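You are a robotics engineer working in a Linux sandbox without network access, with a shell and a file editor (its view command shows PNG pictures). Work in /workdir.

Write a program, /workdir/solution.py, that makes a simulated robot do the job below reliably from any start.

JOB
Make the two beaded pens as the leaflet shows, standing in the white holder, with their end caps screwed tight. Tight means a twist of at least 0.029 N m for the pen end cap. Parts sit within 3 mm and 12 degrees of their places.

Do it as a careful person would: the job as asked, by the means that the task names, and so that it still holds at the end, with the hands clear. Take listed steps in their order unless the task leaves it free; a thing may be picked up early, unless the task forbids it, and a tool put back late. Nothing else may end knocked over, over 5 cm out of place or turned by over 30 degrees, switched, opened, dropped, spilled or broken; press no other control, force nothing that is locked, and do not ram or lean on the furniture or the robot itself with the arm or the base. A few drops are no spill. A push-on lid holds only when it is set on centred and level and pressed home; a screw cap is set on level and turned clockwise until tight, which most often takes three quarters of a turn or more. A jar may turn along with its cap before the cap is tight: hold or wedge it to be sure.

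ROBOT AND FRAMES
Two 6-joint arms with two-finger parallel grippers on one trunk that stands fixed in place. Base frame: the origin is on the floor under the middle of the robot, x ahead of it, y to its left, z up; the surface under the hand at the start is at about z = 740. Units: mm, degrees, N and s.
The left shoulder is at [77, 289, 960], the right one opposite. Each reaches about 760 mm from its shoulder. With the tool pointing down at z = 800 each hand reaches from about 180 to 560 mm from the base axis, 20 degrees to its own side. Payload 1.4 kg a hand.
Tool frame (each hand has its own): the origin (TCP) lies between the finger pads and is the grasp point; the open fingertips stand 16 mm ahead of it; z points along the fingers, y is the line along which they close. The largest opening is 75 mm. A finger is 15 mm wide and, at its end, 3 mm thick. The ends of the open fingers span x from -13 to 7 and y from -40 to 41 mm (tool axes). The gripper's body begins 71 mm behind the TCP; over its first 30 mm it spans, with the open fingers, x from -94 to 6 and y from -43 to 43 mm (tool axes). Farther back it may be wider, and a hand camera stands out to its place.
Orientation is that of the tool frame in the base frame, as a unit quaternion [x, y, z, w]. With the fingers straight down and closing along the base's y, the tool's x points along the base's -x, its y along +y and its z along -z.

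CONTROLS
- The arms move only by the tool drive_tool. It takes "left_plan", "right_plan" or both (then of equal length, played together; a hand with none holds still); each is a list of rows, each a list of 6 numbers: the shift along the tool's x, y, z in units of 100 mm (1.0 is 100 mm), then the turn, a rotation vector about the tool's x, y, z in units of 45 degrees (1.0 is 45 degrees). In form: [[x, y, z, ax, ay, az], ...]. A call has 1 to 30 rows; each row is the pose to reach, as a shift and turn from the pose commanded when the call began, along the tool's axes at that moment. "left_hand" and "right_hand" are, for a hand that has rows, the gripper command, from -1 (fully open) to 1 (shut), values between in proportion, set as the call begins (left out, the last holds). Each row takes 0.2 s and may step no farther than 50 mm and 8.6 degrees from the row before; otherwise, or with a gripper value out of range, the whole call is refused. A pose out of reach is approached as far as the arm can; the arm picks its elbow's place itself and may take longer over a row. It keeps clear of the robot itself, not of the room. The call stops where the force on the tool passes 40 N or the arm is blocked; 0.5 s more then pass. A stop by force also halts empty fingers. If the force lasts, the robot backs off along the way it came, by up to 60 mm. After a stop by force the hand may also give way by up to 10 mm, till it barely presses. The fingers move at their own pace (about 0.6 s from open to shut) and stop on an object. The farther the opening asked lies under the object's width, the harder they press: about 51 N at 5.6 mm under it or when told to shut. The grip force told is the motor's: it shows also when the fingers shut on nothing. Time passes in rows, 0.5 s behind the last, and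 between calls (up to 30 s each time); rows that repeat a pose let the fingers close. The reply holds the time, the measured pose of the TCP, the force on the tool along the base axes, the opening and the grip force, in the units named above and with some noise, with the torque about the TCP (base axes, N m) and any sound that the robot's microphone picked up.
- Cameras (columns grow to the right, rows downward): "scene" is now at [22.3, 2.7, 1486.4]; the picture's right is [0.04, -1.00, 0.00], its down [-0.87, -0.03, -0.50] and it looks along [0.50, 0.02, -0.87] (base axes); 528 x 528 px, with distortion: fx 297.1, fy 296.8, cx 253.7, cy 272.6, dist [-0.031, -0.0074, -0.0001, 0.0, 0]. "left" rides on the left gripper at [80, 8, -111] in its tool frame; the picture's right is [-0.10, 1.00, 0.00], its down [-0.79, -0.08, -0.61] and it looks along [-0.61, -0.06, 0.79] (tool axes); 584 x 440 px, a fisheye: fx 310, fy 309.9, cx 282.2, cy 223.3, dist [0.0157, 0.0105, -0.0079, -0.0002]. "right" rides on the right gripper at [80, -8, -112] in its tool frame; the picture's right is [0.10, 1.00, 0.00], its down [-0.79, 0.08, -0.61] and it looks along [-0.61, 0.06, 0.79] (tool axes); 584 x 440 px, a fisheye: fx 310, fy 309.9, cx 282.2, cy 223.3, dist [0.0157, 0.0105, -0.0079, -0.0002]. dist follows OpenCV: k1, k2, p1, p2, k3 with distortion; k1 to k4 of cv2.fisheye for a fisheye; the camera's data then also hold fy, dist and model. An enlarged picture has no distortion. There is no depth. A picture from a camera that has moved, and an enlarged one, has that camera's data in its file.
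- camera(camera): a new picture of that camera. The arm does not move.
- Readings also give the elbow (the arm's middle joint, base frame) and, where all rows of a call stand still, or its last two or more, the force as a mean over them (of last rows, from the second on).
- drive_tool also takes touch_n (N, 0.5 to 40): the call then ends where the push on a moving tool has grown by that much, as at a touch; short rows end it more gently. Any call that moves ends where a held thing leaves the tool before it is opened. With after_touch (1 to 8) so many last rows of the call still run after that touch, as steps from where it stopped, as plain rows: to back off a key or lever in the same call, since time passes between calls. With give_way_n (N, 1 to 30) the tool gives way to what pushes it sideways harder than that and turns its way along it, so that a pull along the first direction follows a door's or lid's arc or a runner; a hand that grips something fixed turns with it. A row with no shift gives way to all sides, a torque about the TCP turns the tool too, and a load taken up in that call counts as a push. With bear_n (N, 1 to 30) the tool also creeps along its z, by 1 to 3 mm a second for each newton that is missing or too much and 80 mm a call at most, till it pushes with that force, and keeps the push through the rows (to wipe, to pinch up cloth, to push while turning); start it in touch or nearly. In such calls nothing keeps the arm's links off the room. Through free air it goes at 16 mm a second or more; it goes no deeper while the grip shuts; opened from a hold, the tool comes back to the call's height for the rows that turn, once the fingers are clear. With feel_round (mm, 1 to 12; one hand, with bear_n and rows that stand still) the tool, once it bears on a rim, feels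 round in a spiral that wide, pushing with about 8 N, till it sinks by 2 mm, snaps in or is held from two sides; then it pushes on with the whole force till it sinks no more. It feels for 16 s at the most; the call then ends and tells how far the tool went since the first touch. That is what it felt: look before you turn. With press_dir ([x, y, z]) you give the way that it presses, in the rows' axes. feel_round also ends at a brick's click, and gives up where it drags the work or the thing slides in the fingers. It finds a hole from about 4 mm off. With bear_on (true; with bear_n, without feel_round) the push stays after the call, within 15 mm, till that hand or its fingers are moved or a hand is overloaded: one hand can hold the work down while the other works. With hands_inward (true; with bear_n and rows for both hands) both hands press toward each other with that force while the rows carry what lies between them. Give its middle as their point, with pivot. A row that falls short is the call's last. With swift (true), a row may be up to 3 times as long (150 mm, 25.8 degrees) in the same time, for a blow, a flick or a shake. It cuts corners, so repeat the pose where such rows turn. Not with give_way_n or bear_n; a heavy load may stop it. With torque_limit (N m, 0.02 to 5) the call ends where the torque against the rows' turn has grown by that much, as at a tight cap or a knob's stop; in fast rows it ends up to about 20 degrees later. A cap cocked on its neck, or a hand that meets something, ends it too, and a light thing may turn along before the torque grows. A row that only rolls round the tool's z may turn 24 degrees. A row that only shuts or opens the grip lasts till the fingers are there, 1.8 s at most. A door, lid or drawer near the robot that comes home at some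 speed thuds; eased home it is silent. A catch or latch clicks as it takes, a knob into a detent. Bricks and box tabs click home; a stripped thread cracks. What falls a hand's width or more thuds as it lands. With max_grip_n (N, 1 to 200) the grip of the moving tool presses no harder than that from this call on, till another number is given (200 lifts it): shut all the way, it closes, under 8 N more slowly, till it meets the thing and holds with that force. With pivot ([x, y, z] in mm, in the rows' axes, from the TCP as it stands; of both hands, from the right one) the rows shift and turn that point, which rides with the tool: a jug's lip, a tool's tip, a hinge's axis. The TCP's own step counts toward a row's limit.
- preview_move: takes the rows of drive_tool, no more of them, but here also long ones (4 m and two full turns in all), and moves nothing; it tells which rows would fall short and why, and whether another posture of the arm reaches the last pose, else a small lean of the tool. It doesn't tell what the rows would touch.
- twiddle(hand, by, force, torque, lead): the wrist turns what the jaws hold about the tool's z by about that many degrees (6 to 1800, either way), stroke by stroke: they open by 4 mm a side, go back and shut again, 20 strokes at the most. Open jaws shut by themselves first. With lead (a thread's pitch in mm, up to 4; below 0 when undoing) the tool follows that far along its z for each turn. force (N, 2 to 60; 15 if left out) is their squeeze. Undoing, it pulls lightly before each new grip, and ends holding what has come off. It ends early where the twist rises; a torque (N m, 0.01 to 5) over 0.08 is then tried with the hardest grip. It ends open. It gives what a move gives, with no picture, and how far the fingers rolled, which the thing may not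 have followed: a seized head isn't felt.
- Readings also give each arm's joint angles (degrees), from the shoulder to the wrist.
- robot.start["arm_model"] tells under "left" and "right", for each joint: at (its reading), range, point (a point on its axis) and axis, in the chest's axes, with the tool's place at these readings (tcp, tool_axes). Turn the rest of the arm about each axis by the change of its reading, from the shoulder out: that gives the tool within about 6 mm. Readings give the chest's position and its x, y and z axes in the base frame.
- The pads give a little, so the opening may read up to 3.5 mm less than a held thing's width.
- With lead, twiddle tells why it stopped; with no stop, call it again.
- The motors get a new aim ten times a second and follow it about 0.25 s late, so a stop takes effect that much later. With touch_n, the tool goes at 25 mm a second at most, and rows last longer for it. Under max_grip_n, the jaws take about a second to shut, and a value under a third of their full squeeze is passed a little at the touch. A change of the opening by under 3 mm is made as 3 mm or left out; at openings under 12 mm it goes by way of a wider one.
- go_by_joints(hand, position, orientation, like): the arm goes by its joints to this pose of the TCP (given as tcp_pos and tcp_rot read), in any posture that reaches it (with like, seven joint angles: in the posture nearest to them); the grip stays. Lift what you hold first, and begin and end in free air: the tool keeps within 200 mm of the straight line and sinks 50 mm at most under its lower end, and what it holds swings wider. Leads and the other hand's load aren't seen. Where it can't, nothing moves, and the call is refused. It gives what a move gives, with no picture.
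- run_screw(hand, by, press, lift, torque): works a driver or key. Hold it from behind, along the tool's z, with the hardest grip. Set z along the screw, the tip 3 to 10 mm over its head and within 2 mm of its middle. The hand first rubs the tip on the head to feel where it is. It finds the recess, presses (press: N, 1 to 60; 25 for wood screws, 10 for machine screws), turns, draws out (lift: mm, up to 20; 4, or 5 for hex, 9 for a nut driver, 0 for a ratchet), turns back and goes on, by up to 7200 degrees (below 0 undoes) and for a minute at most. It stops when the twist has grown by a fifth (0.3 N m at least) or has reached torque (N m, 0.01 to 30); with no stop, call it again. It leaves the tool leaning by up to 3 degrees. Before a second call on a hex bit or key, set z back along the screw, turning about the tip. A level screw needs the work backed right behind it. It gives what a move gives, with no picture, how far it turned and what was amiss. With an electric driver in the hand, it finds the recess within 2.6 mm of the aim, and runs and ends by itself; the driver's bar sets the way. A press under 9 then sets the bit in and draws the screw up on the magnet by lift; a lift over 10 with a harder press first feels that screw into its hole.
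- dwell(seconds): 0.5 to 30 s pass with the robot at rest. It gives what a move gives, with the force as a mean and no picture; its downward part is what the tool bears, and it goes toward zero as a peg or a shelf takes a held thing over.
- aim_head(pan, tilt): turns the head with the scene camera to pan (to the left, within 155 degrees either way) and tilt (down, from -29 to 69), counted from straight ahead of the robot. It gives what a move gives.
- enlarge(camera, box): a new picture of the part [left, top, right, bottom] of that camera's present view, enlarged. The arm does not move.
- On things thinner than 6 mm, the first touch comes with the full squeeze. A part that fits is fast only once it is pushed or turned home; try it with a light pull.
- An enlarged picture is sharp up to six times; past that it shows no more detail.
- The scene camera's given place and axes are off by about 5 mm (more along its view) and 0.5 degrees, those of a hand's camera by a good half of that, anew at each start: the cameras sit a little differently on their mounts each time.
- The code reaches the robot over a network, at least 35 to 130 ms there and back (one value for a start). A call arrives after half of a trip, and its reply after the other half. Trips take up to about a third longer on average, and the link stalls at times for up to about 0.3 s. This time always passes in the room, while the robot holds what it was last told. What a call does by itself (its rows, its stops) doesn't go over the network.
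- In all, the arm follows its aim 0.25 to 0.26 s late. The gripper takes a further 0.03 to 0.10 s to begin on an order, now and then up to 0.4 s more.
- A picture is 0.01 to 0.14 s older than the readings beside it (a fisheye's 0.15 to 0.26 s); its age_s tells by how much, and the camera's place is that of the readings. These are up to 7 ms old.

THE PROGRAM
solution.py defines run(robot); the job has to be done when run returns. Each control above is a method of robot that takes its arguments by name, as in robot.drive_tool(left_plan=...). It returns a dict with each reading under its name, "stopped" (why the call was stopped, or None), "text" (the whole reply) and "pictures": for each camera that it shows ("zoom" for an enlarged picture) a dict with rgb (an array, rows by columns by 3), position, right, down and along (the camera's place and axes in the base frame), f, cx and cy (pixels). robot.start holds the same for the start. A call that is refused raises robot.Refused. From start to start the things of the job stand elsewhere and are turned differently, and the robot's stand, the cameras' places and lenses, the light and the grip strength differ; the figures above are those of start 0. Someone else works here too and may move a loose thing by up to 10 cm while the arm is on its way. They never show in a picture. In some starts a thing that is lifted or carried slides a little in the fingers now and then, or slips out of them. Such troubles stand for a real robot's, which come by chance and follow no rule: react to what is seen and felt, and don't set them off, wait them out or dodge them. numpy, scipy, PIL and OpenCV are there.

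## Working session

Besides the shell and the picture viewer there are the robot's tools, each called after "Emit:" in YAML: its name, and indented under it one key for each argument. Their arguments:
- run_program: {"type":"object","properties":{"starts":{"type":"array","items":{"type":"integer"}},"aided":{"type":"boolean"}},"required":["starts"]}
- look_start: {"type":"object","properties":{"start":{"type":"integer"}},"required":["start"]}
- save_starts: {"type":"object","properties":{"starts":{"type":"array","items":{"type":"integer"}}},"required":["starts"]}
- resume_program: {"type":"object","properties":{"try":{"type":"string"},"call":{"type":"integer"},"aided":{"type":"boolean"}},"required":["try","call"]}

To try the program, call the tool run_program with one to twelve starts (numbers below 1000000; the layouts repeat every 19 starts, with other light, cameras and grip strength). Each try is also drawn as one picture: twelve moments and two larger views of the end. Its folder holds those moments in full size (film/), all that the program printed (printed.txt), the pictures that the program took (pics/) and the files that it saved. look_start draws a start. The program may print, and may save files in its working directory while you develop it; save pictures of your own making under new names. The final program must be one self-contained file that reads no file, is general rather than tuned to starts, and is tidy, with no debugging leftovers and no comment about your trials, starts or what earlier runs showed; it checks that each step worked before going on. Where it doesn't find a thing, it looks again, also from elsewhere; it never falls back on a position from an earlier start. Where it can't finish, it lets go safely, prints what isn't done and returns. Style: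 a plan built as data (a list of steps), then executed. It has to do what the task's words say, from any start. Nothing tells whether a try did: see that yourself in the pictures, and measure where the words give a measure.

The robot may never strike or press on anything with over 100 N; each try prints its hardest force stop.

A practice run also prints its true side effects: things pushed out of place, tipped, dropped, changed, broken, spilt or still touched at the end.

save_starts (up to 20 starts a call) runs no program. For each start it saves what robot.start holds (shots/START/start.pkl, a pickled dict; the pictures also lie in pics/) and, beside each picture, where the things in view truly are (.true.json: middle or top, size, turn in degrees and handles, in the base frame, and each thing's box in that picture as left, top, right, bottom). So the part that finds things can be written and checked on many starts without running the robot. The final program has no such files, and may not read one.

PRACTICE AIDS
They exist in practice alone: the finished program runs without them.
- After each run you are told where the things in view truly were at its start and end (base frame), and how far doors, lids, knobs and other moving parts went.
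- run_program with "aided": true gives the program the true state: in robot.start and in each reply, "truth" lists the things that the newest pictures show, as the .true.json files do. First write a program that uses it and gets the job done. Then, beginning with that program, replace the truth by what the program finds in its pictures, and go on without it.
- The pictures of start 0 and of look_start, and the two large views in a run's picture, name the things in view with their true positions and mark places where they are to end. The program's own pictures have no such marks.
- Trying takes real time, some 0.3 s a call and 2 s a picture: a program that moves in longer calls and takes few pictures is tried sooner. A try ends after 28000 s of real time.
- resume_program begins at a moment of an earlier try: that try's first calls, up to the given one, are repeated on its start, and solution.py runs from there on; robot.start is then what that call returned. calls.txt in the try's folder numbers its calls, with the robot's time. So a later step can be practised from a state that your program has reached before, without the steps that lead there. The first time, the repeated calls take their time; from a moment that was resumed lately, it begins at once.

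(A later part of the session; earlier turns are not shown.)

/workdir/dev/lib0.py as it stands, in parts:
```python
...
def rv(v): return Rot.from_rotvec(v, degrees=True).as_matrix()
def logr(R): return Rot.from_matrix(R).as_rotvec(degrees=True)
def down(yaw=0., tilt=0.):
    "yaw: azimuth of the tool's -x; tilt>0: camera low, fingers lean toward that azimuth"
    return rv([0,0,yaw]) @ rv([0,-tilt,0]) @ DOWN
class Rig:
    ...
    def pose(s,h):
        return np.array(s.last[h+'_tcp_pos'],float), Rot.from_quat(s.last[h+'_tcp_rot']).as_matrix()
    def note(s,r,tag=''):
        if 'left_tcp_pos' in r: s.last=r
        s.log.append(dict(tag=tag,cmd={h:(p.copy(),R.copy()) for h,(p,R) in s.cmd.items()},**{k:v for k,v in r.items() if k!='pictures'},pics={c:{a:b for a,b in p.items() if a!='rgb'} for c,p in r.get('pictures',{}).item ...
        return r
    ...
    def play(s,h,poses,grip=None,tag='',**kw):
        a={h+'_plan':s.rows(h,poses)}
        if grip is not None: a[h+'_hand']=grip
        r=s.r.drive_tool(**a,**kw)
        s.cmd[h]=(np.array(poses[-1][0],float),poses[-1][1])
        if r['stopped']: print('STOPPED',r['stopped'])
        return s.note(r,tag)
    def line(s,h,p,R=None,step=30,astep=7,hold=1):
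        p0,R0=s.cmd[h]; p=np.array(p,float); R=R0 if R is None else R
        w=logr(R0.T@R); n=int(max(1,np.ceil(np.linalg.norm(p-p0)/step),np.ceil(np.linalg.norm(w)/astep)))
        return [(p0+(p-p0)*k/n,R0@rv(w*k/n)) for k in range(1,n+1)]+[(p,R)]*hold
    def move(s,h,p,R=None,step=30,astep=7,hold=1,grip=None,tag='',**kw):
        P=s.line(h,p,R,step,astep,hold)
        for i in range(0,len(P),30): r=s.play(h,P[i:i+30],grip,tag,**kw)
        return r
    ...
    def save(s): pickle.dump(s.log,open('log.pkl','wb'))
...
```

View /tmp/m0.png

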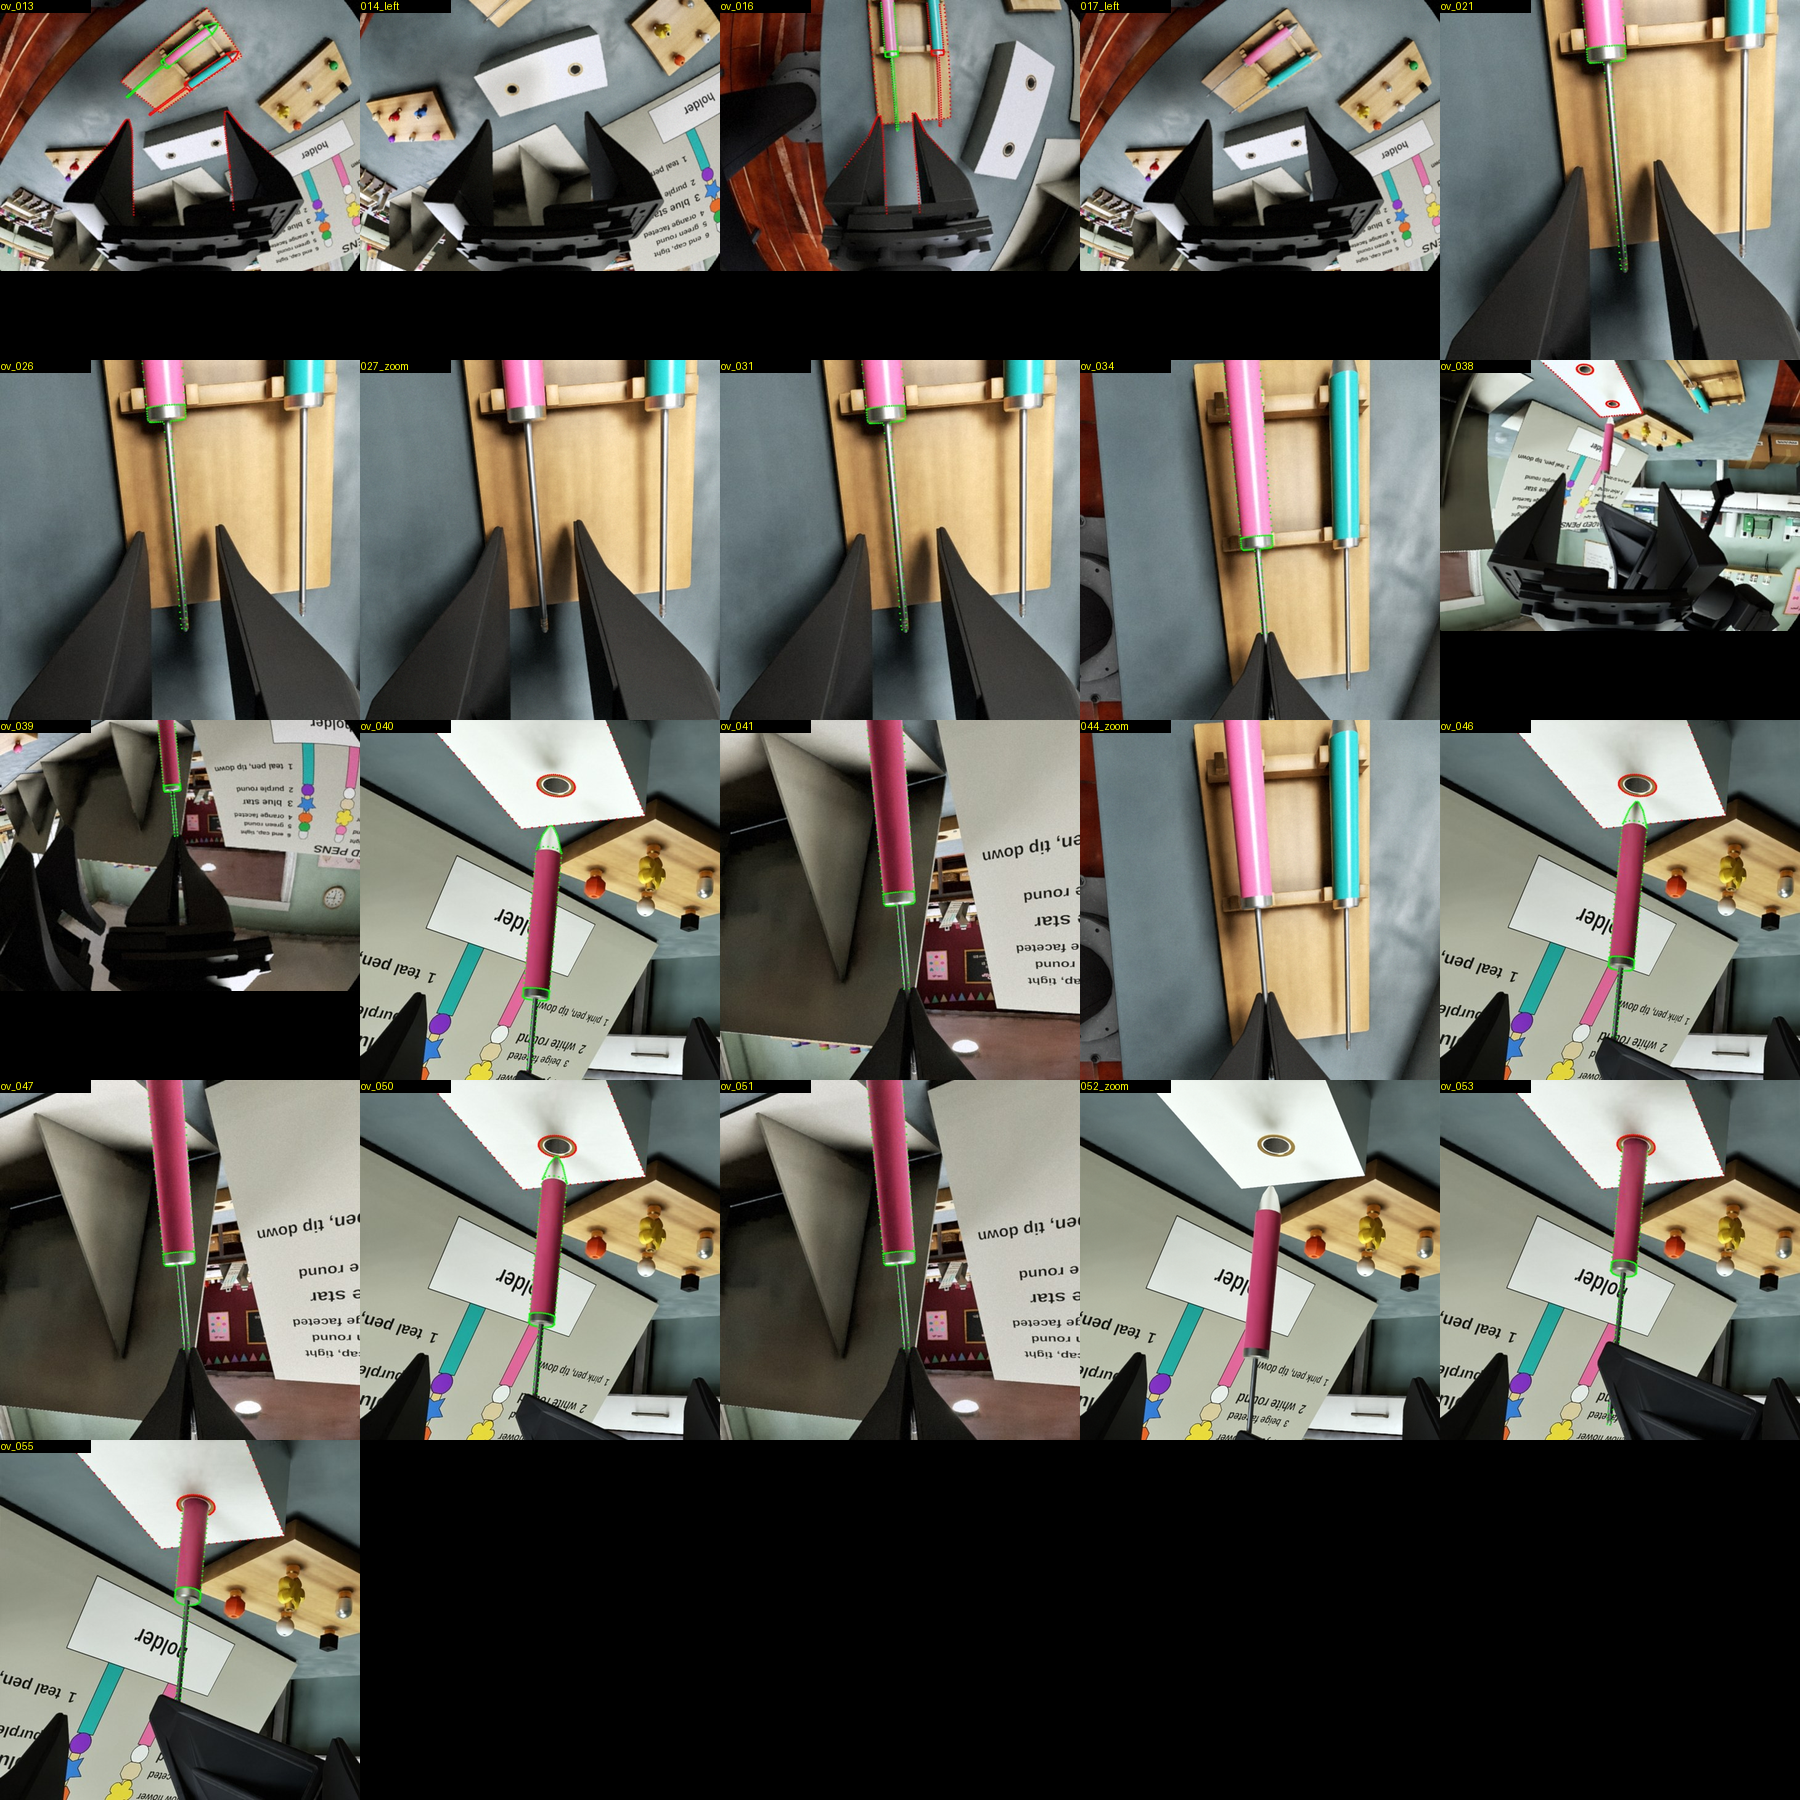

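```bash
cd /workdir; cat > dev/e4.py <<'EOF'
def run(robot):
    g=Rig(robot); h='left'; c=np.array([470.,110,915]); R=down(-25,38)
    def P(tag): 
        p,Q=g.pose(h); C=g.cmd[h]; print(tag,'%.1f'%g.last['time_s'],'cmd',R0.T@(C[0]-c),'err',R0.T@(p-C[0]),'rot',logr(Q@C[1].T),g.last[h+'_joint angles'])
    R0=rv([0,0,-25])
    g.move(h,c,R,hold=1); P('arrive')
    for i in range(6): g.note(robot.dwell(seconds=0.5 if i<4 else 2)); P('dwell')
    for i in range(4): g.play(h,[g.cmd[h]]*3); P('hold')
    for i in range(5):
        g.play(h,g.line(h,c+[0,6,8],step=3,hold=0)+[(c+np.array([0,6,8])*k,R) for k in (.8,.55,.3,.12,.03,0,0,0)]); P('runup')
    for i in range(5):
        g.play(h,g.line(h,c+[0,0,8],step=3,hold=0)+[(c+np.array([0,0,8])*k,R) for k in (.875,.75,.625,.5,.375,.25,.125,0,0,0)]); P('runup z')
    q=c.copy()
    for i in range(10): q=q+[0,0,-1.5]; g.move(h,q,hold=1); P('down')
    for i in range(4): q=q+[0,0,6]; g.move(h,q,hold=1); P('up')
    for ax in (0,1):
        for d in [.5]*6+[-.5]*8: q=q+R0[:,ax]*d; g.move(h,q,hold=1); P('ax%d'%ax)
    g.save()
EOF
cat dev/lib0.py dev/e4.py > solution.py
```

```text
(no output)
```

Emit:
run_program:
  starts: [2]
  aided: true

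```text
start 2: the program ran to its end; ended at 89 s after 63 calls; force stops 0; side effects: none; picture: runs/008_start2/film.png
truly, at the start (base frame, mm): pen holder middle [488.0, 78.0, 760.0], turned 78.0 degrees; beadable pen middle [344.0, 128.0, 764.0], turned -83.0 degrees; round bead middle [537.0, 310.0, 769.0], turned -69.0 degrees; faceted bead middle [376.0, -201.0, 769.0], turned -120.0 degrees; flower bead middle [500.0, 238.0, 774.0], turned -69.0 degrees; round bead middle [483.0, -136.0, 769.0], turned -120.0 degrees; beadable pen middle [387.0, 133.0, 764.0], turned -83.0 degrees; round bead middle [428.0, -231.0, 769.0], turned -120.0 degrees; star bead middle [431.0, -106.0, 774.0], turned -120.0 degrees; faceted bead middle [557.0, 258.0, 769.0], turned -69.0 degrees; round bead middle [462.0, 340.0, 769.0], turned -69.0 degrees; pen end cap middle [481.0, 289.0, 769.0], turned -69.0 degrees; pen end cap middle [455.0, -183.0, 769.0], turned -120.0 degrees; short divider middle [390.0, -620.0, 764.0], turned -90.0 degrees; long divider middle [430.0, -620.0, 764.0], turned -90.0 degrees; short divider middle [470.0, -620.0, 764.0], turned -90.0 degrees
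truly, at the end (base frame, mm): pen holder middle [488.0, 78.0, 760.0], turned 78.0 degrees; beadable pen middle [344.0, 128.0, 764.0], turned -83.0 degrees; round bead middle [537.0, 310.0, 769.0], turned -69.0 degrees; faceted bead middle [376.0, -201.0, 769.0], turned -120.0 degrees; flower bead middle [500.0, 238.0, 774.0], turned -69.0 degrees; round bead middle [483.0, -136.0, 769.0], turned -120.0 degrees; beadable pen middle [387.0, 133.0, 764.0], turned -83.0 degrees; round bead middle [428.0, -231.0, 769.0], turned -120.0 degrees; star bead middle [431.0, -106.0, 774.0], turned -120.0 degrees; faceted bead middle [557.0, 258.0, 769.0], turned -69.0 degrees; round bead middle [462.0, 340.0, 769.0], turned -69.0 degrees; pen end cap middle [481.0, 289.0, 769.0], turned -69.0 degrees; pen end cap middle [455.0, -183.0, 769.0], turned -120.0 degrees; pen rest middle [365.0, 134.0, 752.0], turned -83.0 degrees; pin board middle [509.0, 299.0, 754.0], turned -69.0 degrees; short divider middle [390.0, -620.0, 764.0], turned -90.0 degrees
 -0.3]
ax0 69.7 cmd [2. 0. 9.] err [ 0.01 -0.28 -1.9 ] rot [-0.06  0.1  -0.31] [24.8, 17.6, 0.0, 103.0, 21.6, 89.7, -0.3]
ax0 70.8 cmd [1.5 0.  9. ] err [ 0.51 -0.28 -1.9 ] rot [-0.06  0.1  -0.31] [24.8, 17.6, 0.0, 103.0, 21.6, 89.7, -0.3]
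ax0 71.8 cmd [1. 0. 9.] err [ 0.84  0.08 -1.4 ] rot [-0.06  0.1  -0.31] [24.8, 17.5, 0.0, 103.0, 21.6, 89.7, -0.3]
ax0 72.8 cmd [0.5 0.  9. ] err [ 1.25  0.04 -1.4 ] rot [-0.06  0.1  -0.31] [24.8, 17.5, 0.0, 103.0, 21.6, 89.7, -0.3]
ax0 73.7 cmd [0. 0. 9.] err [ 1.75  0.04 -1.4 ] rot [-0.06  0.1  -0.31] [24.8, 17.5, 0.0, 103.0, 21.6, 89.7, -0.3]
ax0 74.7 cmd [-0.5 -0.   9. ] err [ 1.51 -0.74 -2.  ] rot [ 0.07  0.19 -0.29] [24.9, 17.4, 0.0, 103.2, 21.6, 89.7, -0.3]
ax0 75.6 cmd [-1. -0.  9.] err [ 1.39 -0.37 -2.2 ] rot [ 0.07  0.19 -0.29] [24.8, 17.3, 0.0, 103.4, 21.6, 89.7, -0.3]
ax1 76.6 cmd [-1.   0.5  9. ] err [ 1.4  -0.42 -2.2 ] rot [ 0.04  0.19 -0.18] [24.7, 17.3, 0.0, 103.4, 21.6, 89.7, -0.3]
ax1 77.6 cmd [-1.  1.  9.] err [ 1.36 -0.83 -2.2 ] rot [ 0.04  0.19 -0.18] [24.7, 17.3, 0.0, 103.4, 21.6, 89.7, -0.3]
ax1 78.5 cmd [-1.   1.5  9. ] err [ 1.24 -0.84 -2.4 ] rot [ 0.04  0.19 -0.18] [24.7, 17.3, 0.0, 103.4, 21.6, 89.7, -0.3]
ax1 79.5 cmd [-1.  2.  9.] err [ 1.16 -1.15 -2.4 ] rot [ 0.04  0.19 -0.18] [24.7, 17.3, 0.0, 103.4, 21.6, 89.7, -0.3]
ax1 80.5 cmd [-1.   2.5  9. ] err [ 1.08 -1.25 -2.2 ] rot [ 0.01  0.24 -0.05] [24.6, 17.3, 0.0, 103.4, 21.6, 89.6, -0.3]
ax1 81.4 cmd [-1.  3.  9.] err [ 1.15 -0.72 -2.2 ] rot [ 0.11  0.21 -0.01] [24.5, 17.3, 0.0, 103.4, 21.6, 89.6, -0.4]
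ax1 82.4 cmd [-1.   2.5  9. ] err [ 1.28 -0.49 -2.2 ] rot [ 0.14  0.17 -0.14] [24.5, 17.3, 0.0, 103.4, 21.6, 89.6, -0.4]
ax1 83.3 cmd [-1.  2.  9.] err [ 1.28  0.01 -2.2 ] rot [ 0.14  0.17 -0.14] [24.5, 17.3, 0.0, 103.4, 21.6, 89.6, -0.4]
ax1 84.3 cmd [-1.   1.5  9. ] err [ 0.86 -0.24 -2.  ] rot [ 0.14  0.17 -0.14] [24.6, 17.2, 0.0, 103.5, 21.6, 89.7, -0.4]
ax1 85.3 cmd [-1.  1.  9.] err [ 0.84 -0.19 -1.9 ] rot [ 0.04  0.19 -0.18] [24.7, 17.2, 0.0, 103.5, 21.6, 89.7, -0.4]
ax1 86.2 cmd [-1.   0.5  9. ] err [ 0.84  0.31 -1.9 ] rot [ 0.04  0.19 -0.18] [24.7, 17.2, 0.0, 103.5, 21.6, 89.7, -0.4]
ax1 87.2 cmd [-1. -0.  9.] err [ 0.64  0.05 -2.1 ] rot [ 0.04  0.19 -0.18] [24.7, 17.2, 0.0, 103.5, 21.6, 89.7, -0.4]
ax1 88.2 cmd [-1.  -0.5  9. ] err [ 0.64  0.55 -2.1 ] rot [ 0.04  0.19 -0.18] [24.7, 17.2, 0.0, 103.5, 21.6, 89.7, -0.4]
ax1 89.1 cmd [-1. -1.  9.] err [ 0.72  0.65 -1.9 ] rot [ 0.07  0.19 -0.29] [24.8, 17.2, 0.0, 103.5, 21.6, 89.7, -0.3]
```

```bash
cd /workdir; cat runs/008_start2/printed.txt
```

```text
arrive 3.8 cmd [0. 0. 0.] err [-2.29 -0.3   0.1 ] rot [ 0.25  0.3  -0.34] [24.8, 17.3, 0.0, 104.9, 20.2, 89.7, -0.4]
dwell 4.8 cmd [0. 0. 0.] err [-2.38 -0.34  0.3 ] rot [ 0.16  0.39 -0.41] [24.8, 17.2, 0.0, 104.9, 20.2, 89.7, -0.4]
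dwell 5.9 cmd [0. 0. 0.] err [-2.38 -0.34  0.3 ] rot [ 0.16  0.39 -0.41] [24.8, 17.3, 0.0, 104.9, 20.2, 89.7, -0.4]
dwell 6.9 cmd [0. 0. 0.] err [-2.29 -0.3   0.4 ] rot [ 0.16  0.39 -0.41] [24.8, 17.3, 0.0, 104.9, 20.2, 89.7, -0.4]
dwell 8.0 cmd [0. 0. 0.] err [-2.25 -0.39  0.4 ] rot [ 0.16  0.39 -0.41] [24.8, 17.3, 0.0, 104.9, 20.2, 89.7, -0.4]
dwell 10.5 cmd [0. 0. 0.] err [-2.11 -0.43  0.5 ] rot [ 0.13  0.28 -0.4 ] [24.9, 17.3, 0.0, 104.9, 20.2, 89.7, -0.4]
dwell 13.1 cmd [0. 0. 0.] err [-2.07 -0.52  0.5 ] rot [ 0.13  0.28 -0.4 ] [24.9, 17.3, 0.0, 104.9, 20.2, 89.7, -0.4]
hold 14.2 cmd [0. 0. 0.] err [-2.07 -0.52  0.6 ] rot [ 0.13  0.28 -0.4 ] [24.9, 17.3, 0.0, 104.8, 20.2, 89.7, -0.4]
hold 15.4 cmd [0. 0. 0.] err [-1.98 -0.48  0.6 ] rot [ 0.13  0.28 -0.4 ] [24.9, 17.3, 0.0, 104.8, 20.2, 89.7, -0.4]
hold 16.6 cmd [0. 0. 0.] err [-1.94 -0.57  0.6 ] rot [ 0.13  0.28 -0.4 ] [24.9, 17.3, 0.0, 104.8, 20.2, 89.7, -0.4]
hold 17.7 cmd [0. 0. 0.] err [-1.94 -0.57  0.6 ] rot [ 0.13  0.28 -0.4 ] [24.9, 17.3, 0.0, 104.8, 20.2, 89.7, -0.4]
runup 20.7 cmd [0. 0. 0.] err [0.07 1.03 2.7 ] rot [-0.01 -0.17 -0.28] [24.7, 17.2, 0.0, 104.6, 20.0, 89.7, -0.5]
runup 23.6 cmd [0. 0. 0.] err [0.11 0.71 2.9 ] rot [-0.17 -0.24 -0.21] [24.7, 17.1, 0.0, 104.7, 19.8, 89.7, -0.4]
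runup 26.6 cmd [0. 0. 0.] err [-0.19  1.35  2.3 ] rot [-0.04 -0.16 -0.18] [24.6, 17.2, 0.0, 104.8, 19.9, 89.7, -0.4]
runup 29.6 cmd [0. 0. 0.] err [-0.19  1.35  2.3 ] rot [-0.04 -0.16 -0.18] [24.6, 17.2, 0.0, 104.7, 19.9, 89.6, -0.5]
runup 32.5 cmd [0. 0. 0.] err [-0.31 -0.04  2.2 ] rot [-0.09 -0.04 -0.33] [24.8, 17.2, 0.0, 104.8, 19.9, 89.7, -0.3]
runup z 35.7 cmd [0. 0. 0.] err [ 0.18 -0.14  2.3 ] rot [-0.15 -0.14 -0.22] [24.8, 17.2, 0.0, 104.7, 19.8, 89.7, -0.3]
runup z 38.9 cmd [0. 0. 0.] err [ 0.71 -0.11  3.5 ] rot [-0.17 -0.24 -0.21] [24.8, 17.2, 0.0, 104.5, 19.9, 89.7, -0.3]
runup z 42.0 cmd [0. 0. 0.] err [-0.13  0.05  2.  ] rot [-0.15 -0.14 -0.22] [24.8, 17.2, 0.0, 104.8, 19.8, 89.7, -0.3]
runup z 45.2 cmd [0. 0. 0.] err [ 0.22 -0.23  3.1 ] rot [-0.15 -0.14 -0.22] [24.8, 17.2, 0.0, 104.6, 20.0, 89.7, -0.3]
runup z 48.4 cmd [0. 0. 0.] err [-0.09 -0.04  1.6 ] rot [-0.15 -0.14 -0.22] [24.8, 17.3, 0.0, 104.8, 19.7, 89.7, -0.3]
down 49.3 cmd [ 0.   0.  -1.5] err [0.09 0.04 2.4 ] rot [-0.17 -0.24 -0.21] [24.8, 17.4, 0.0, 104.9, 19.4, 89.7, -0.3]
down 50.3 cmd [ 0.  0. -3.] err [0.76 0.02 3.  ] rot [-0.17 -0.24 -0.21] [24.8, 17.5, 0.0, 105.0, 19.3, 89.7, -0.3]
down 51.2 cmd [ 0.   0.  -4.5] err [-0.15 -0.62  2.7 ] rot [-0.15 -0.14 -0.22] [24.8, 17.5, 0.0, 105.3, 18.9, 89.7, -0.3]
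down 52.2 cmd [ 0.  0. -6.] err [ 0.57 -0.51  3.6 ] rot [-0.17 -0.24 -0.21] [24.8, 17.6, 0.0, 105.4, 18.7, 89.7, -0.3]
down 53.2 cmd [ 0.   0.  -7.5] err [ 0.84 -0.38  3.2 ] rot [-0.17 -0.24 -0.21] [24.8, 17.8, 0.0, 105.5, 18.4, 89.7, -0.3]
down 54.1 cmd [ 0.  0. -9.] err [0.95 0.33 3.5 ] rot [-0.21 -0.23 -0.1 ] [24.7, 17.9, 0.0, 105.8, 18.0, 89.7, -0.3]
down 55.1 cmd [  0.    0.  -10.5] err [1.27 0.59 3.3 ] rot [-0.21 -0.23 -0.1 ] [24.7, 18.1, 0.0, 105.9, 17.7, 89.7, -0.3]
down 56.1 cmd [  0.   0. -12.] err [ 0.36 -0.05  2.4 ] rot [-0.12  0.01 -0.2 ] [24.8, 18.2, 0.0, 106.3, 17.4, 89.7, -0.3]
down 57.1 cmd [  0.    0.  -13.5] err [ 0.39 -0.37  2.5 ] rot [-0.09 -0.04 -0.33] [24.8, 18.4, 0.0, 106.3, 17.3, 89.7, -0.3]
down 58.0 cmd [  0.   0. -15.] err [ 1.06 -0.39  3.3 ] rot [-0.17 -0.24 -0.21] [24.8, 18.4, 0.0, 106.5, 16.8, 89.7, -0.3]
up 59.0 cmd [ 0.  0. -9.] err [-0.37 -0.39 -2.7 ] rot [ 0.07  0.19 -0.29] [24.8, 18.4, 0.0, 106.4, 17.4, 89.7, -0.3]
up 60.0 cmd [ 0.  0. -3.] err [ 0.6  -0.82 -3.8 ] rot [ 0.1   0.29 -0.29] [24.9, 18.3, 0.0, 105.3, 18.7, 89.7, -0.3]
up 60.9 cmd [0. 0. 3.] err [ 0.36 -0.05 -5.7 ] rot [ 0.13  0.43 -0.28] [24.8, 18.1, 0.0, 104.5, 19.9, 89.7, -0.3]
up 61.9 cmd [0. 0. 9.] err [ 0.5   0.12 -5.1 ] rot [ 0.09  0.44 -0.17] [24.7, 17.6, 0.0, 103.6, 21.1, 89.7, -0.3]
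ax0 62.9 cmd [0.5 0.  9. ] err [ 0.58  0.06 -3.7 ] rot [ 0.1   0.33 -0.27] [24.8, 17.6, 0.0, 103.4, 21.4, 89.7, -0.3]
ax0 63.8 cmd [1. 0. 9.] err [ 0.04  0.37 -3.5 ] rot [ 0.1   0.33 -0.27] [24.7, 17.6, 0.0, 103.3, 21.5, 89.7, -0.3]
ax0 64.8 cmd [1.5 0.  9. ] err [-0.33  0.33 -3.5 ] rot [ 0.1   0.33 -0.27] [24.7, 17.6, 0.0, 103.3, 21.5, 89.7, -0.3]
ax0 65.9 cmd [2. 0. 9.] err [-0.62 -0.13 -2.6 ] rot [-0.03  0.21 -0.32] [24.8, 17.6, 0.0, 103.1, 21.6, 89.7, -0.3]
ax0 66.8 cmd [2.5 0.  9. ] err [-0.54 -0.19 -2.1 ] rot [-0.06  0.1  -0.31] [24.8, 17.6, 0.0, 103.0, 21.6, 89.7, -0.3]
ax0 67.8 cmd [3. 0. 9.] err [-1.04 -0.19 -2.  ] rot [-0.06  0.1  -0.31] [24.8, 17.6, 0.0, 103.0, 21.6, 89.7, -0.3]
ax0 68.8 cmd [2.5 0.  9. ] err [-0.49 -0.28 -2.  ] rot [-0.06  0.1  -0.31] [24.8, 17.6, 0.0, 103.0, 21.6, 89.7, -0.3]
ax0 69.7 cmd [2. 0. 9.] err [ 0.01 -0.28 -1.9 ] rot [-0.06  0.1  -0.31] [24.8, 17.6, 0.0, 103.0, 21.6, 89.7, -0.3]
ax0 70.8 cmd [1.5 0.  9. ] err [ 0.51 -0.28 -1.9 ] rot [-0.06  0.1  -0.31] [24.8, 17.6, 0.0, 103.0, 21.6, 89.7, -0.3]
ax0 71.8 cmd [1. 0. 9.] err [ 0.84  0.08 -1.4 ] rot [-0.06  0.1  -0.31] [24.8, 17.5, 0.0, 103.0, 21.6, 89.7, -0.3]
ax0 72.8 cmd [0.5 0.  9. ] err [ 1.25  0.04 -1.4 ] rot [-0.06  0.1  -0.31] [24.8, 17.5, 0.0, 103.0, 21.6, 89.7, -0.3]
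ax0 73.7 cmd [0. 0. 9.] err [ 1.75  0.04 -1.4 ] rot [-0.06  0.1  -0.31] [24.8, 17.5, 0.0, 103.0, 21.6, 89.7, -0.3]
ax0 74.7 cmd [-0.5 -0.   9. ] err [ 1.51 -0.74 -2.  ] rot [ 0.07  0.19 -0.29] [24.9, 17.4, 0.0, 103.2, 21.6, 89.7, -0.3]
ax0 75.6 cmd [-1. -0.  9.] err [ 1.39 -0.37 -2.2 ] rot [ 0.07  0.19 -0.29] [24.8, 17.3, 0.0, 103.4, 21.6, 89.7, -0.3]
ax1 76.6 cmd [-1.   0.5  9. ] err [ 1.4  -0.42 -2.2 ] rot [ 0.04  0.19 -0.18] [24.7, 17.3, 0.0, 103.4, 21.6, 89.7, -0.3]
ax1 77.6 cmd [-1.  1.  9.] err [ 1.36 -0.83 -2.2 ] rot [ 0.04  0.19 -0.18] [24.7, 17.3, 0.0, 103.4, 21.6, 89.7, -0.3]
ax1 78.5 cmd [-1.   1.5  9. ] err [ 1.24 -0.84 -2.4 ] rot [ 0.04  0.19 -0.18] [24.7, 17.3, 0.0, 103.4, 21.6, 89.7, -0.3]
ax1 79.5 cmd [-1.  2.  9.] err [ 1.16 -1.15 -2.4 ] rot [ 0.04  0.19 -0.18] [24.7, 17.3, 0.0, 103.4, 21.6, 89.7, -0.3]
ax1 80.5 cmd [-1.   2.5  9. ] err [ 1.08 -1.25 -2.2 ] rot [ 0.01  0.24 -0.05] [24.6, 17.3, 0.0, 103.4, 21.6, 89.6, -0.3]
ax1 81.4 cmd [-1.  3.  9.] err [ 1.15 -0.72 -2.2 ] rot [ 0.11  0.21 -0.01] [24.5, 17.3, 0.0, 103.4, 21.6, 89.6, -0.4]
ax1 82.4 cmd [-1.   2.5  9. ] err [ 1.28 -0.49 -2.2 ] rot [ 0.14  0.17 -0.14] [24.5, 17.3, 0.0, 103.4, 21.6, 89.6, -0.4]
ax1 83.3 cmd [-1.  2.  9.] err [ 1.28  0.01 -2.2 ] rot [ 0.14  0.17 -0.14] [24.5, 17.3, 0.0, 103.4, 21.6, 89.6, -0.4]
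ax1 84.3 cmd [-1.   1.5  9. ] err [ 0.86 -0.24 -2.  ] rot [ 0.14  0.17 -0.14] [24.6, 17.2, 0.0, 103.5, 21.6, 89.7, -0.4]
ax1 85.3 cmd [-1.  1.  9.] err [ 0.84 -0.19 -1.9 ] rot [ 0.04  0.19 -0.18] [24.7, 17.2, 0.0, 103.5, 21.6, 89.7, -0.4]
ax1 86.2 cmd [-1.   0.5  9. ] err [ 0.84  0.31 -1.9 ] rot [ 0.04  0.19 -0.18] [24.7, 17.2, 0.0, 103.5, 21.6, 89.7, -0.4]
ax1 87.2 cmd [-1. -0.  9.] err [ 0.64  0.05 -2.1 ] rot [ 0.04  0.19 -0.18] [24.7, 17.2, 0.0, 103.5, 21.6, 89.7, -0.4]
ax1 88.2 cmd [-1.  -0.5  9. ] err [ 0.64  0.55 -2.1 ] rot [ 0.04  0.19 -0.18] [24.7, 17.2, 0.0, 103.5, 21.6, 89.7, -0.4]
ax1 89.1 cmd [-1. -1.  9.] err [ 0.72  0.65 -1.9 ] rot [ 0.07  0.19 -0.29] [24.8, 17.2, 0.0, 103.5, 21.6, 89.7, -0.3]
```

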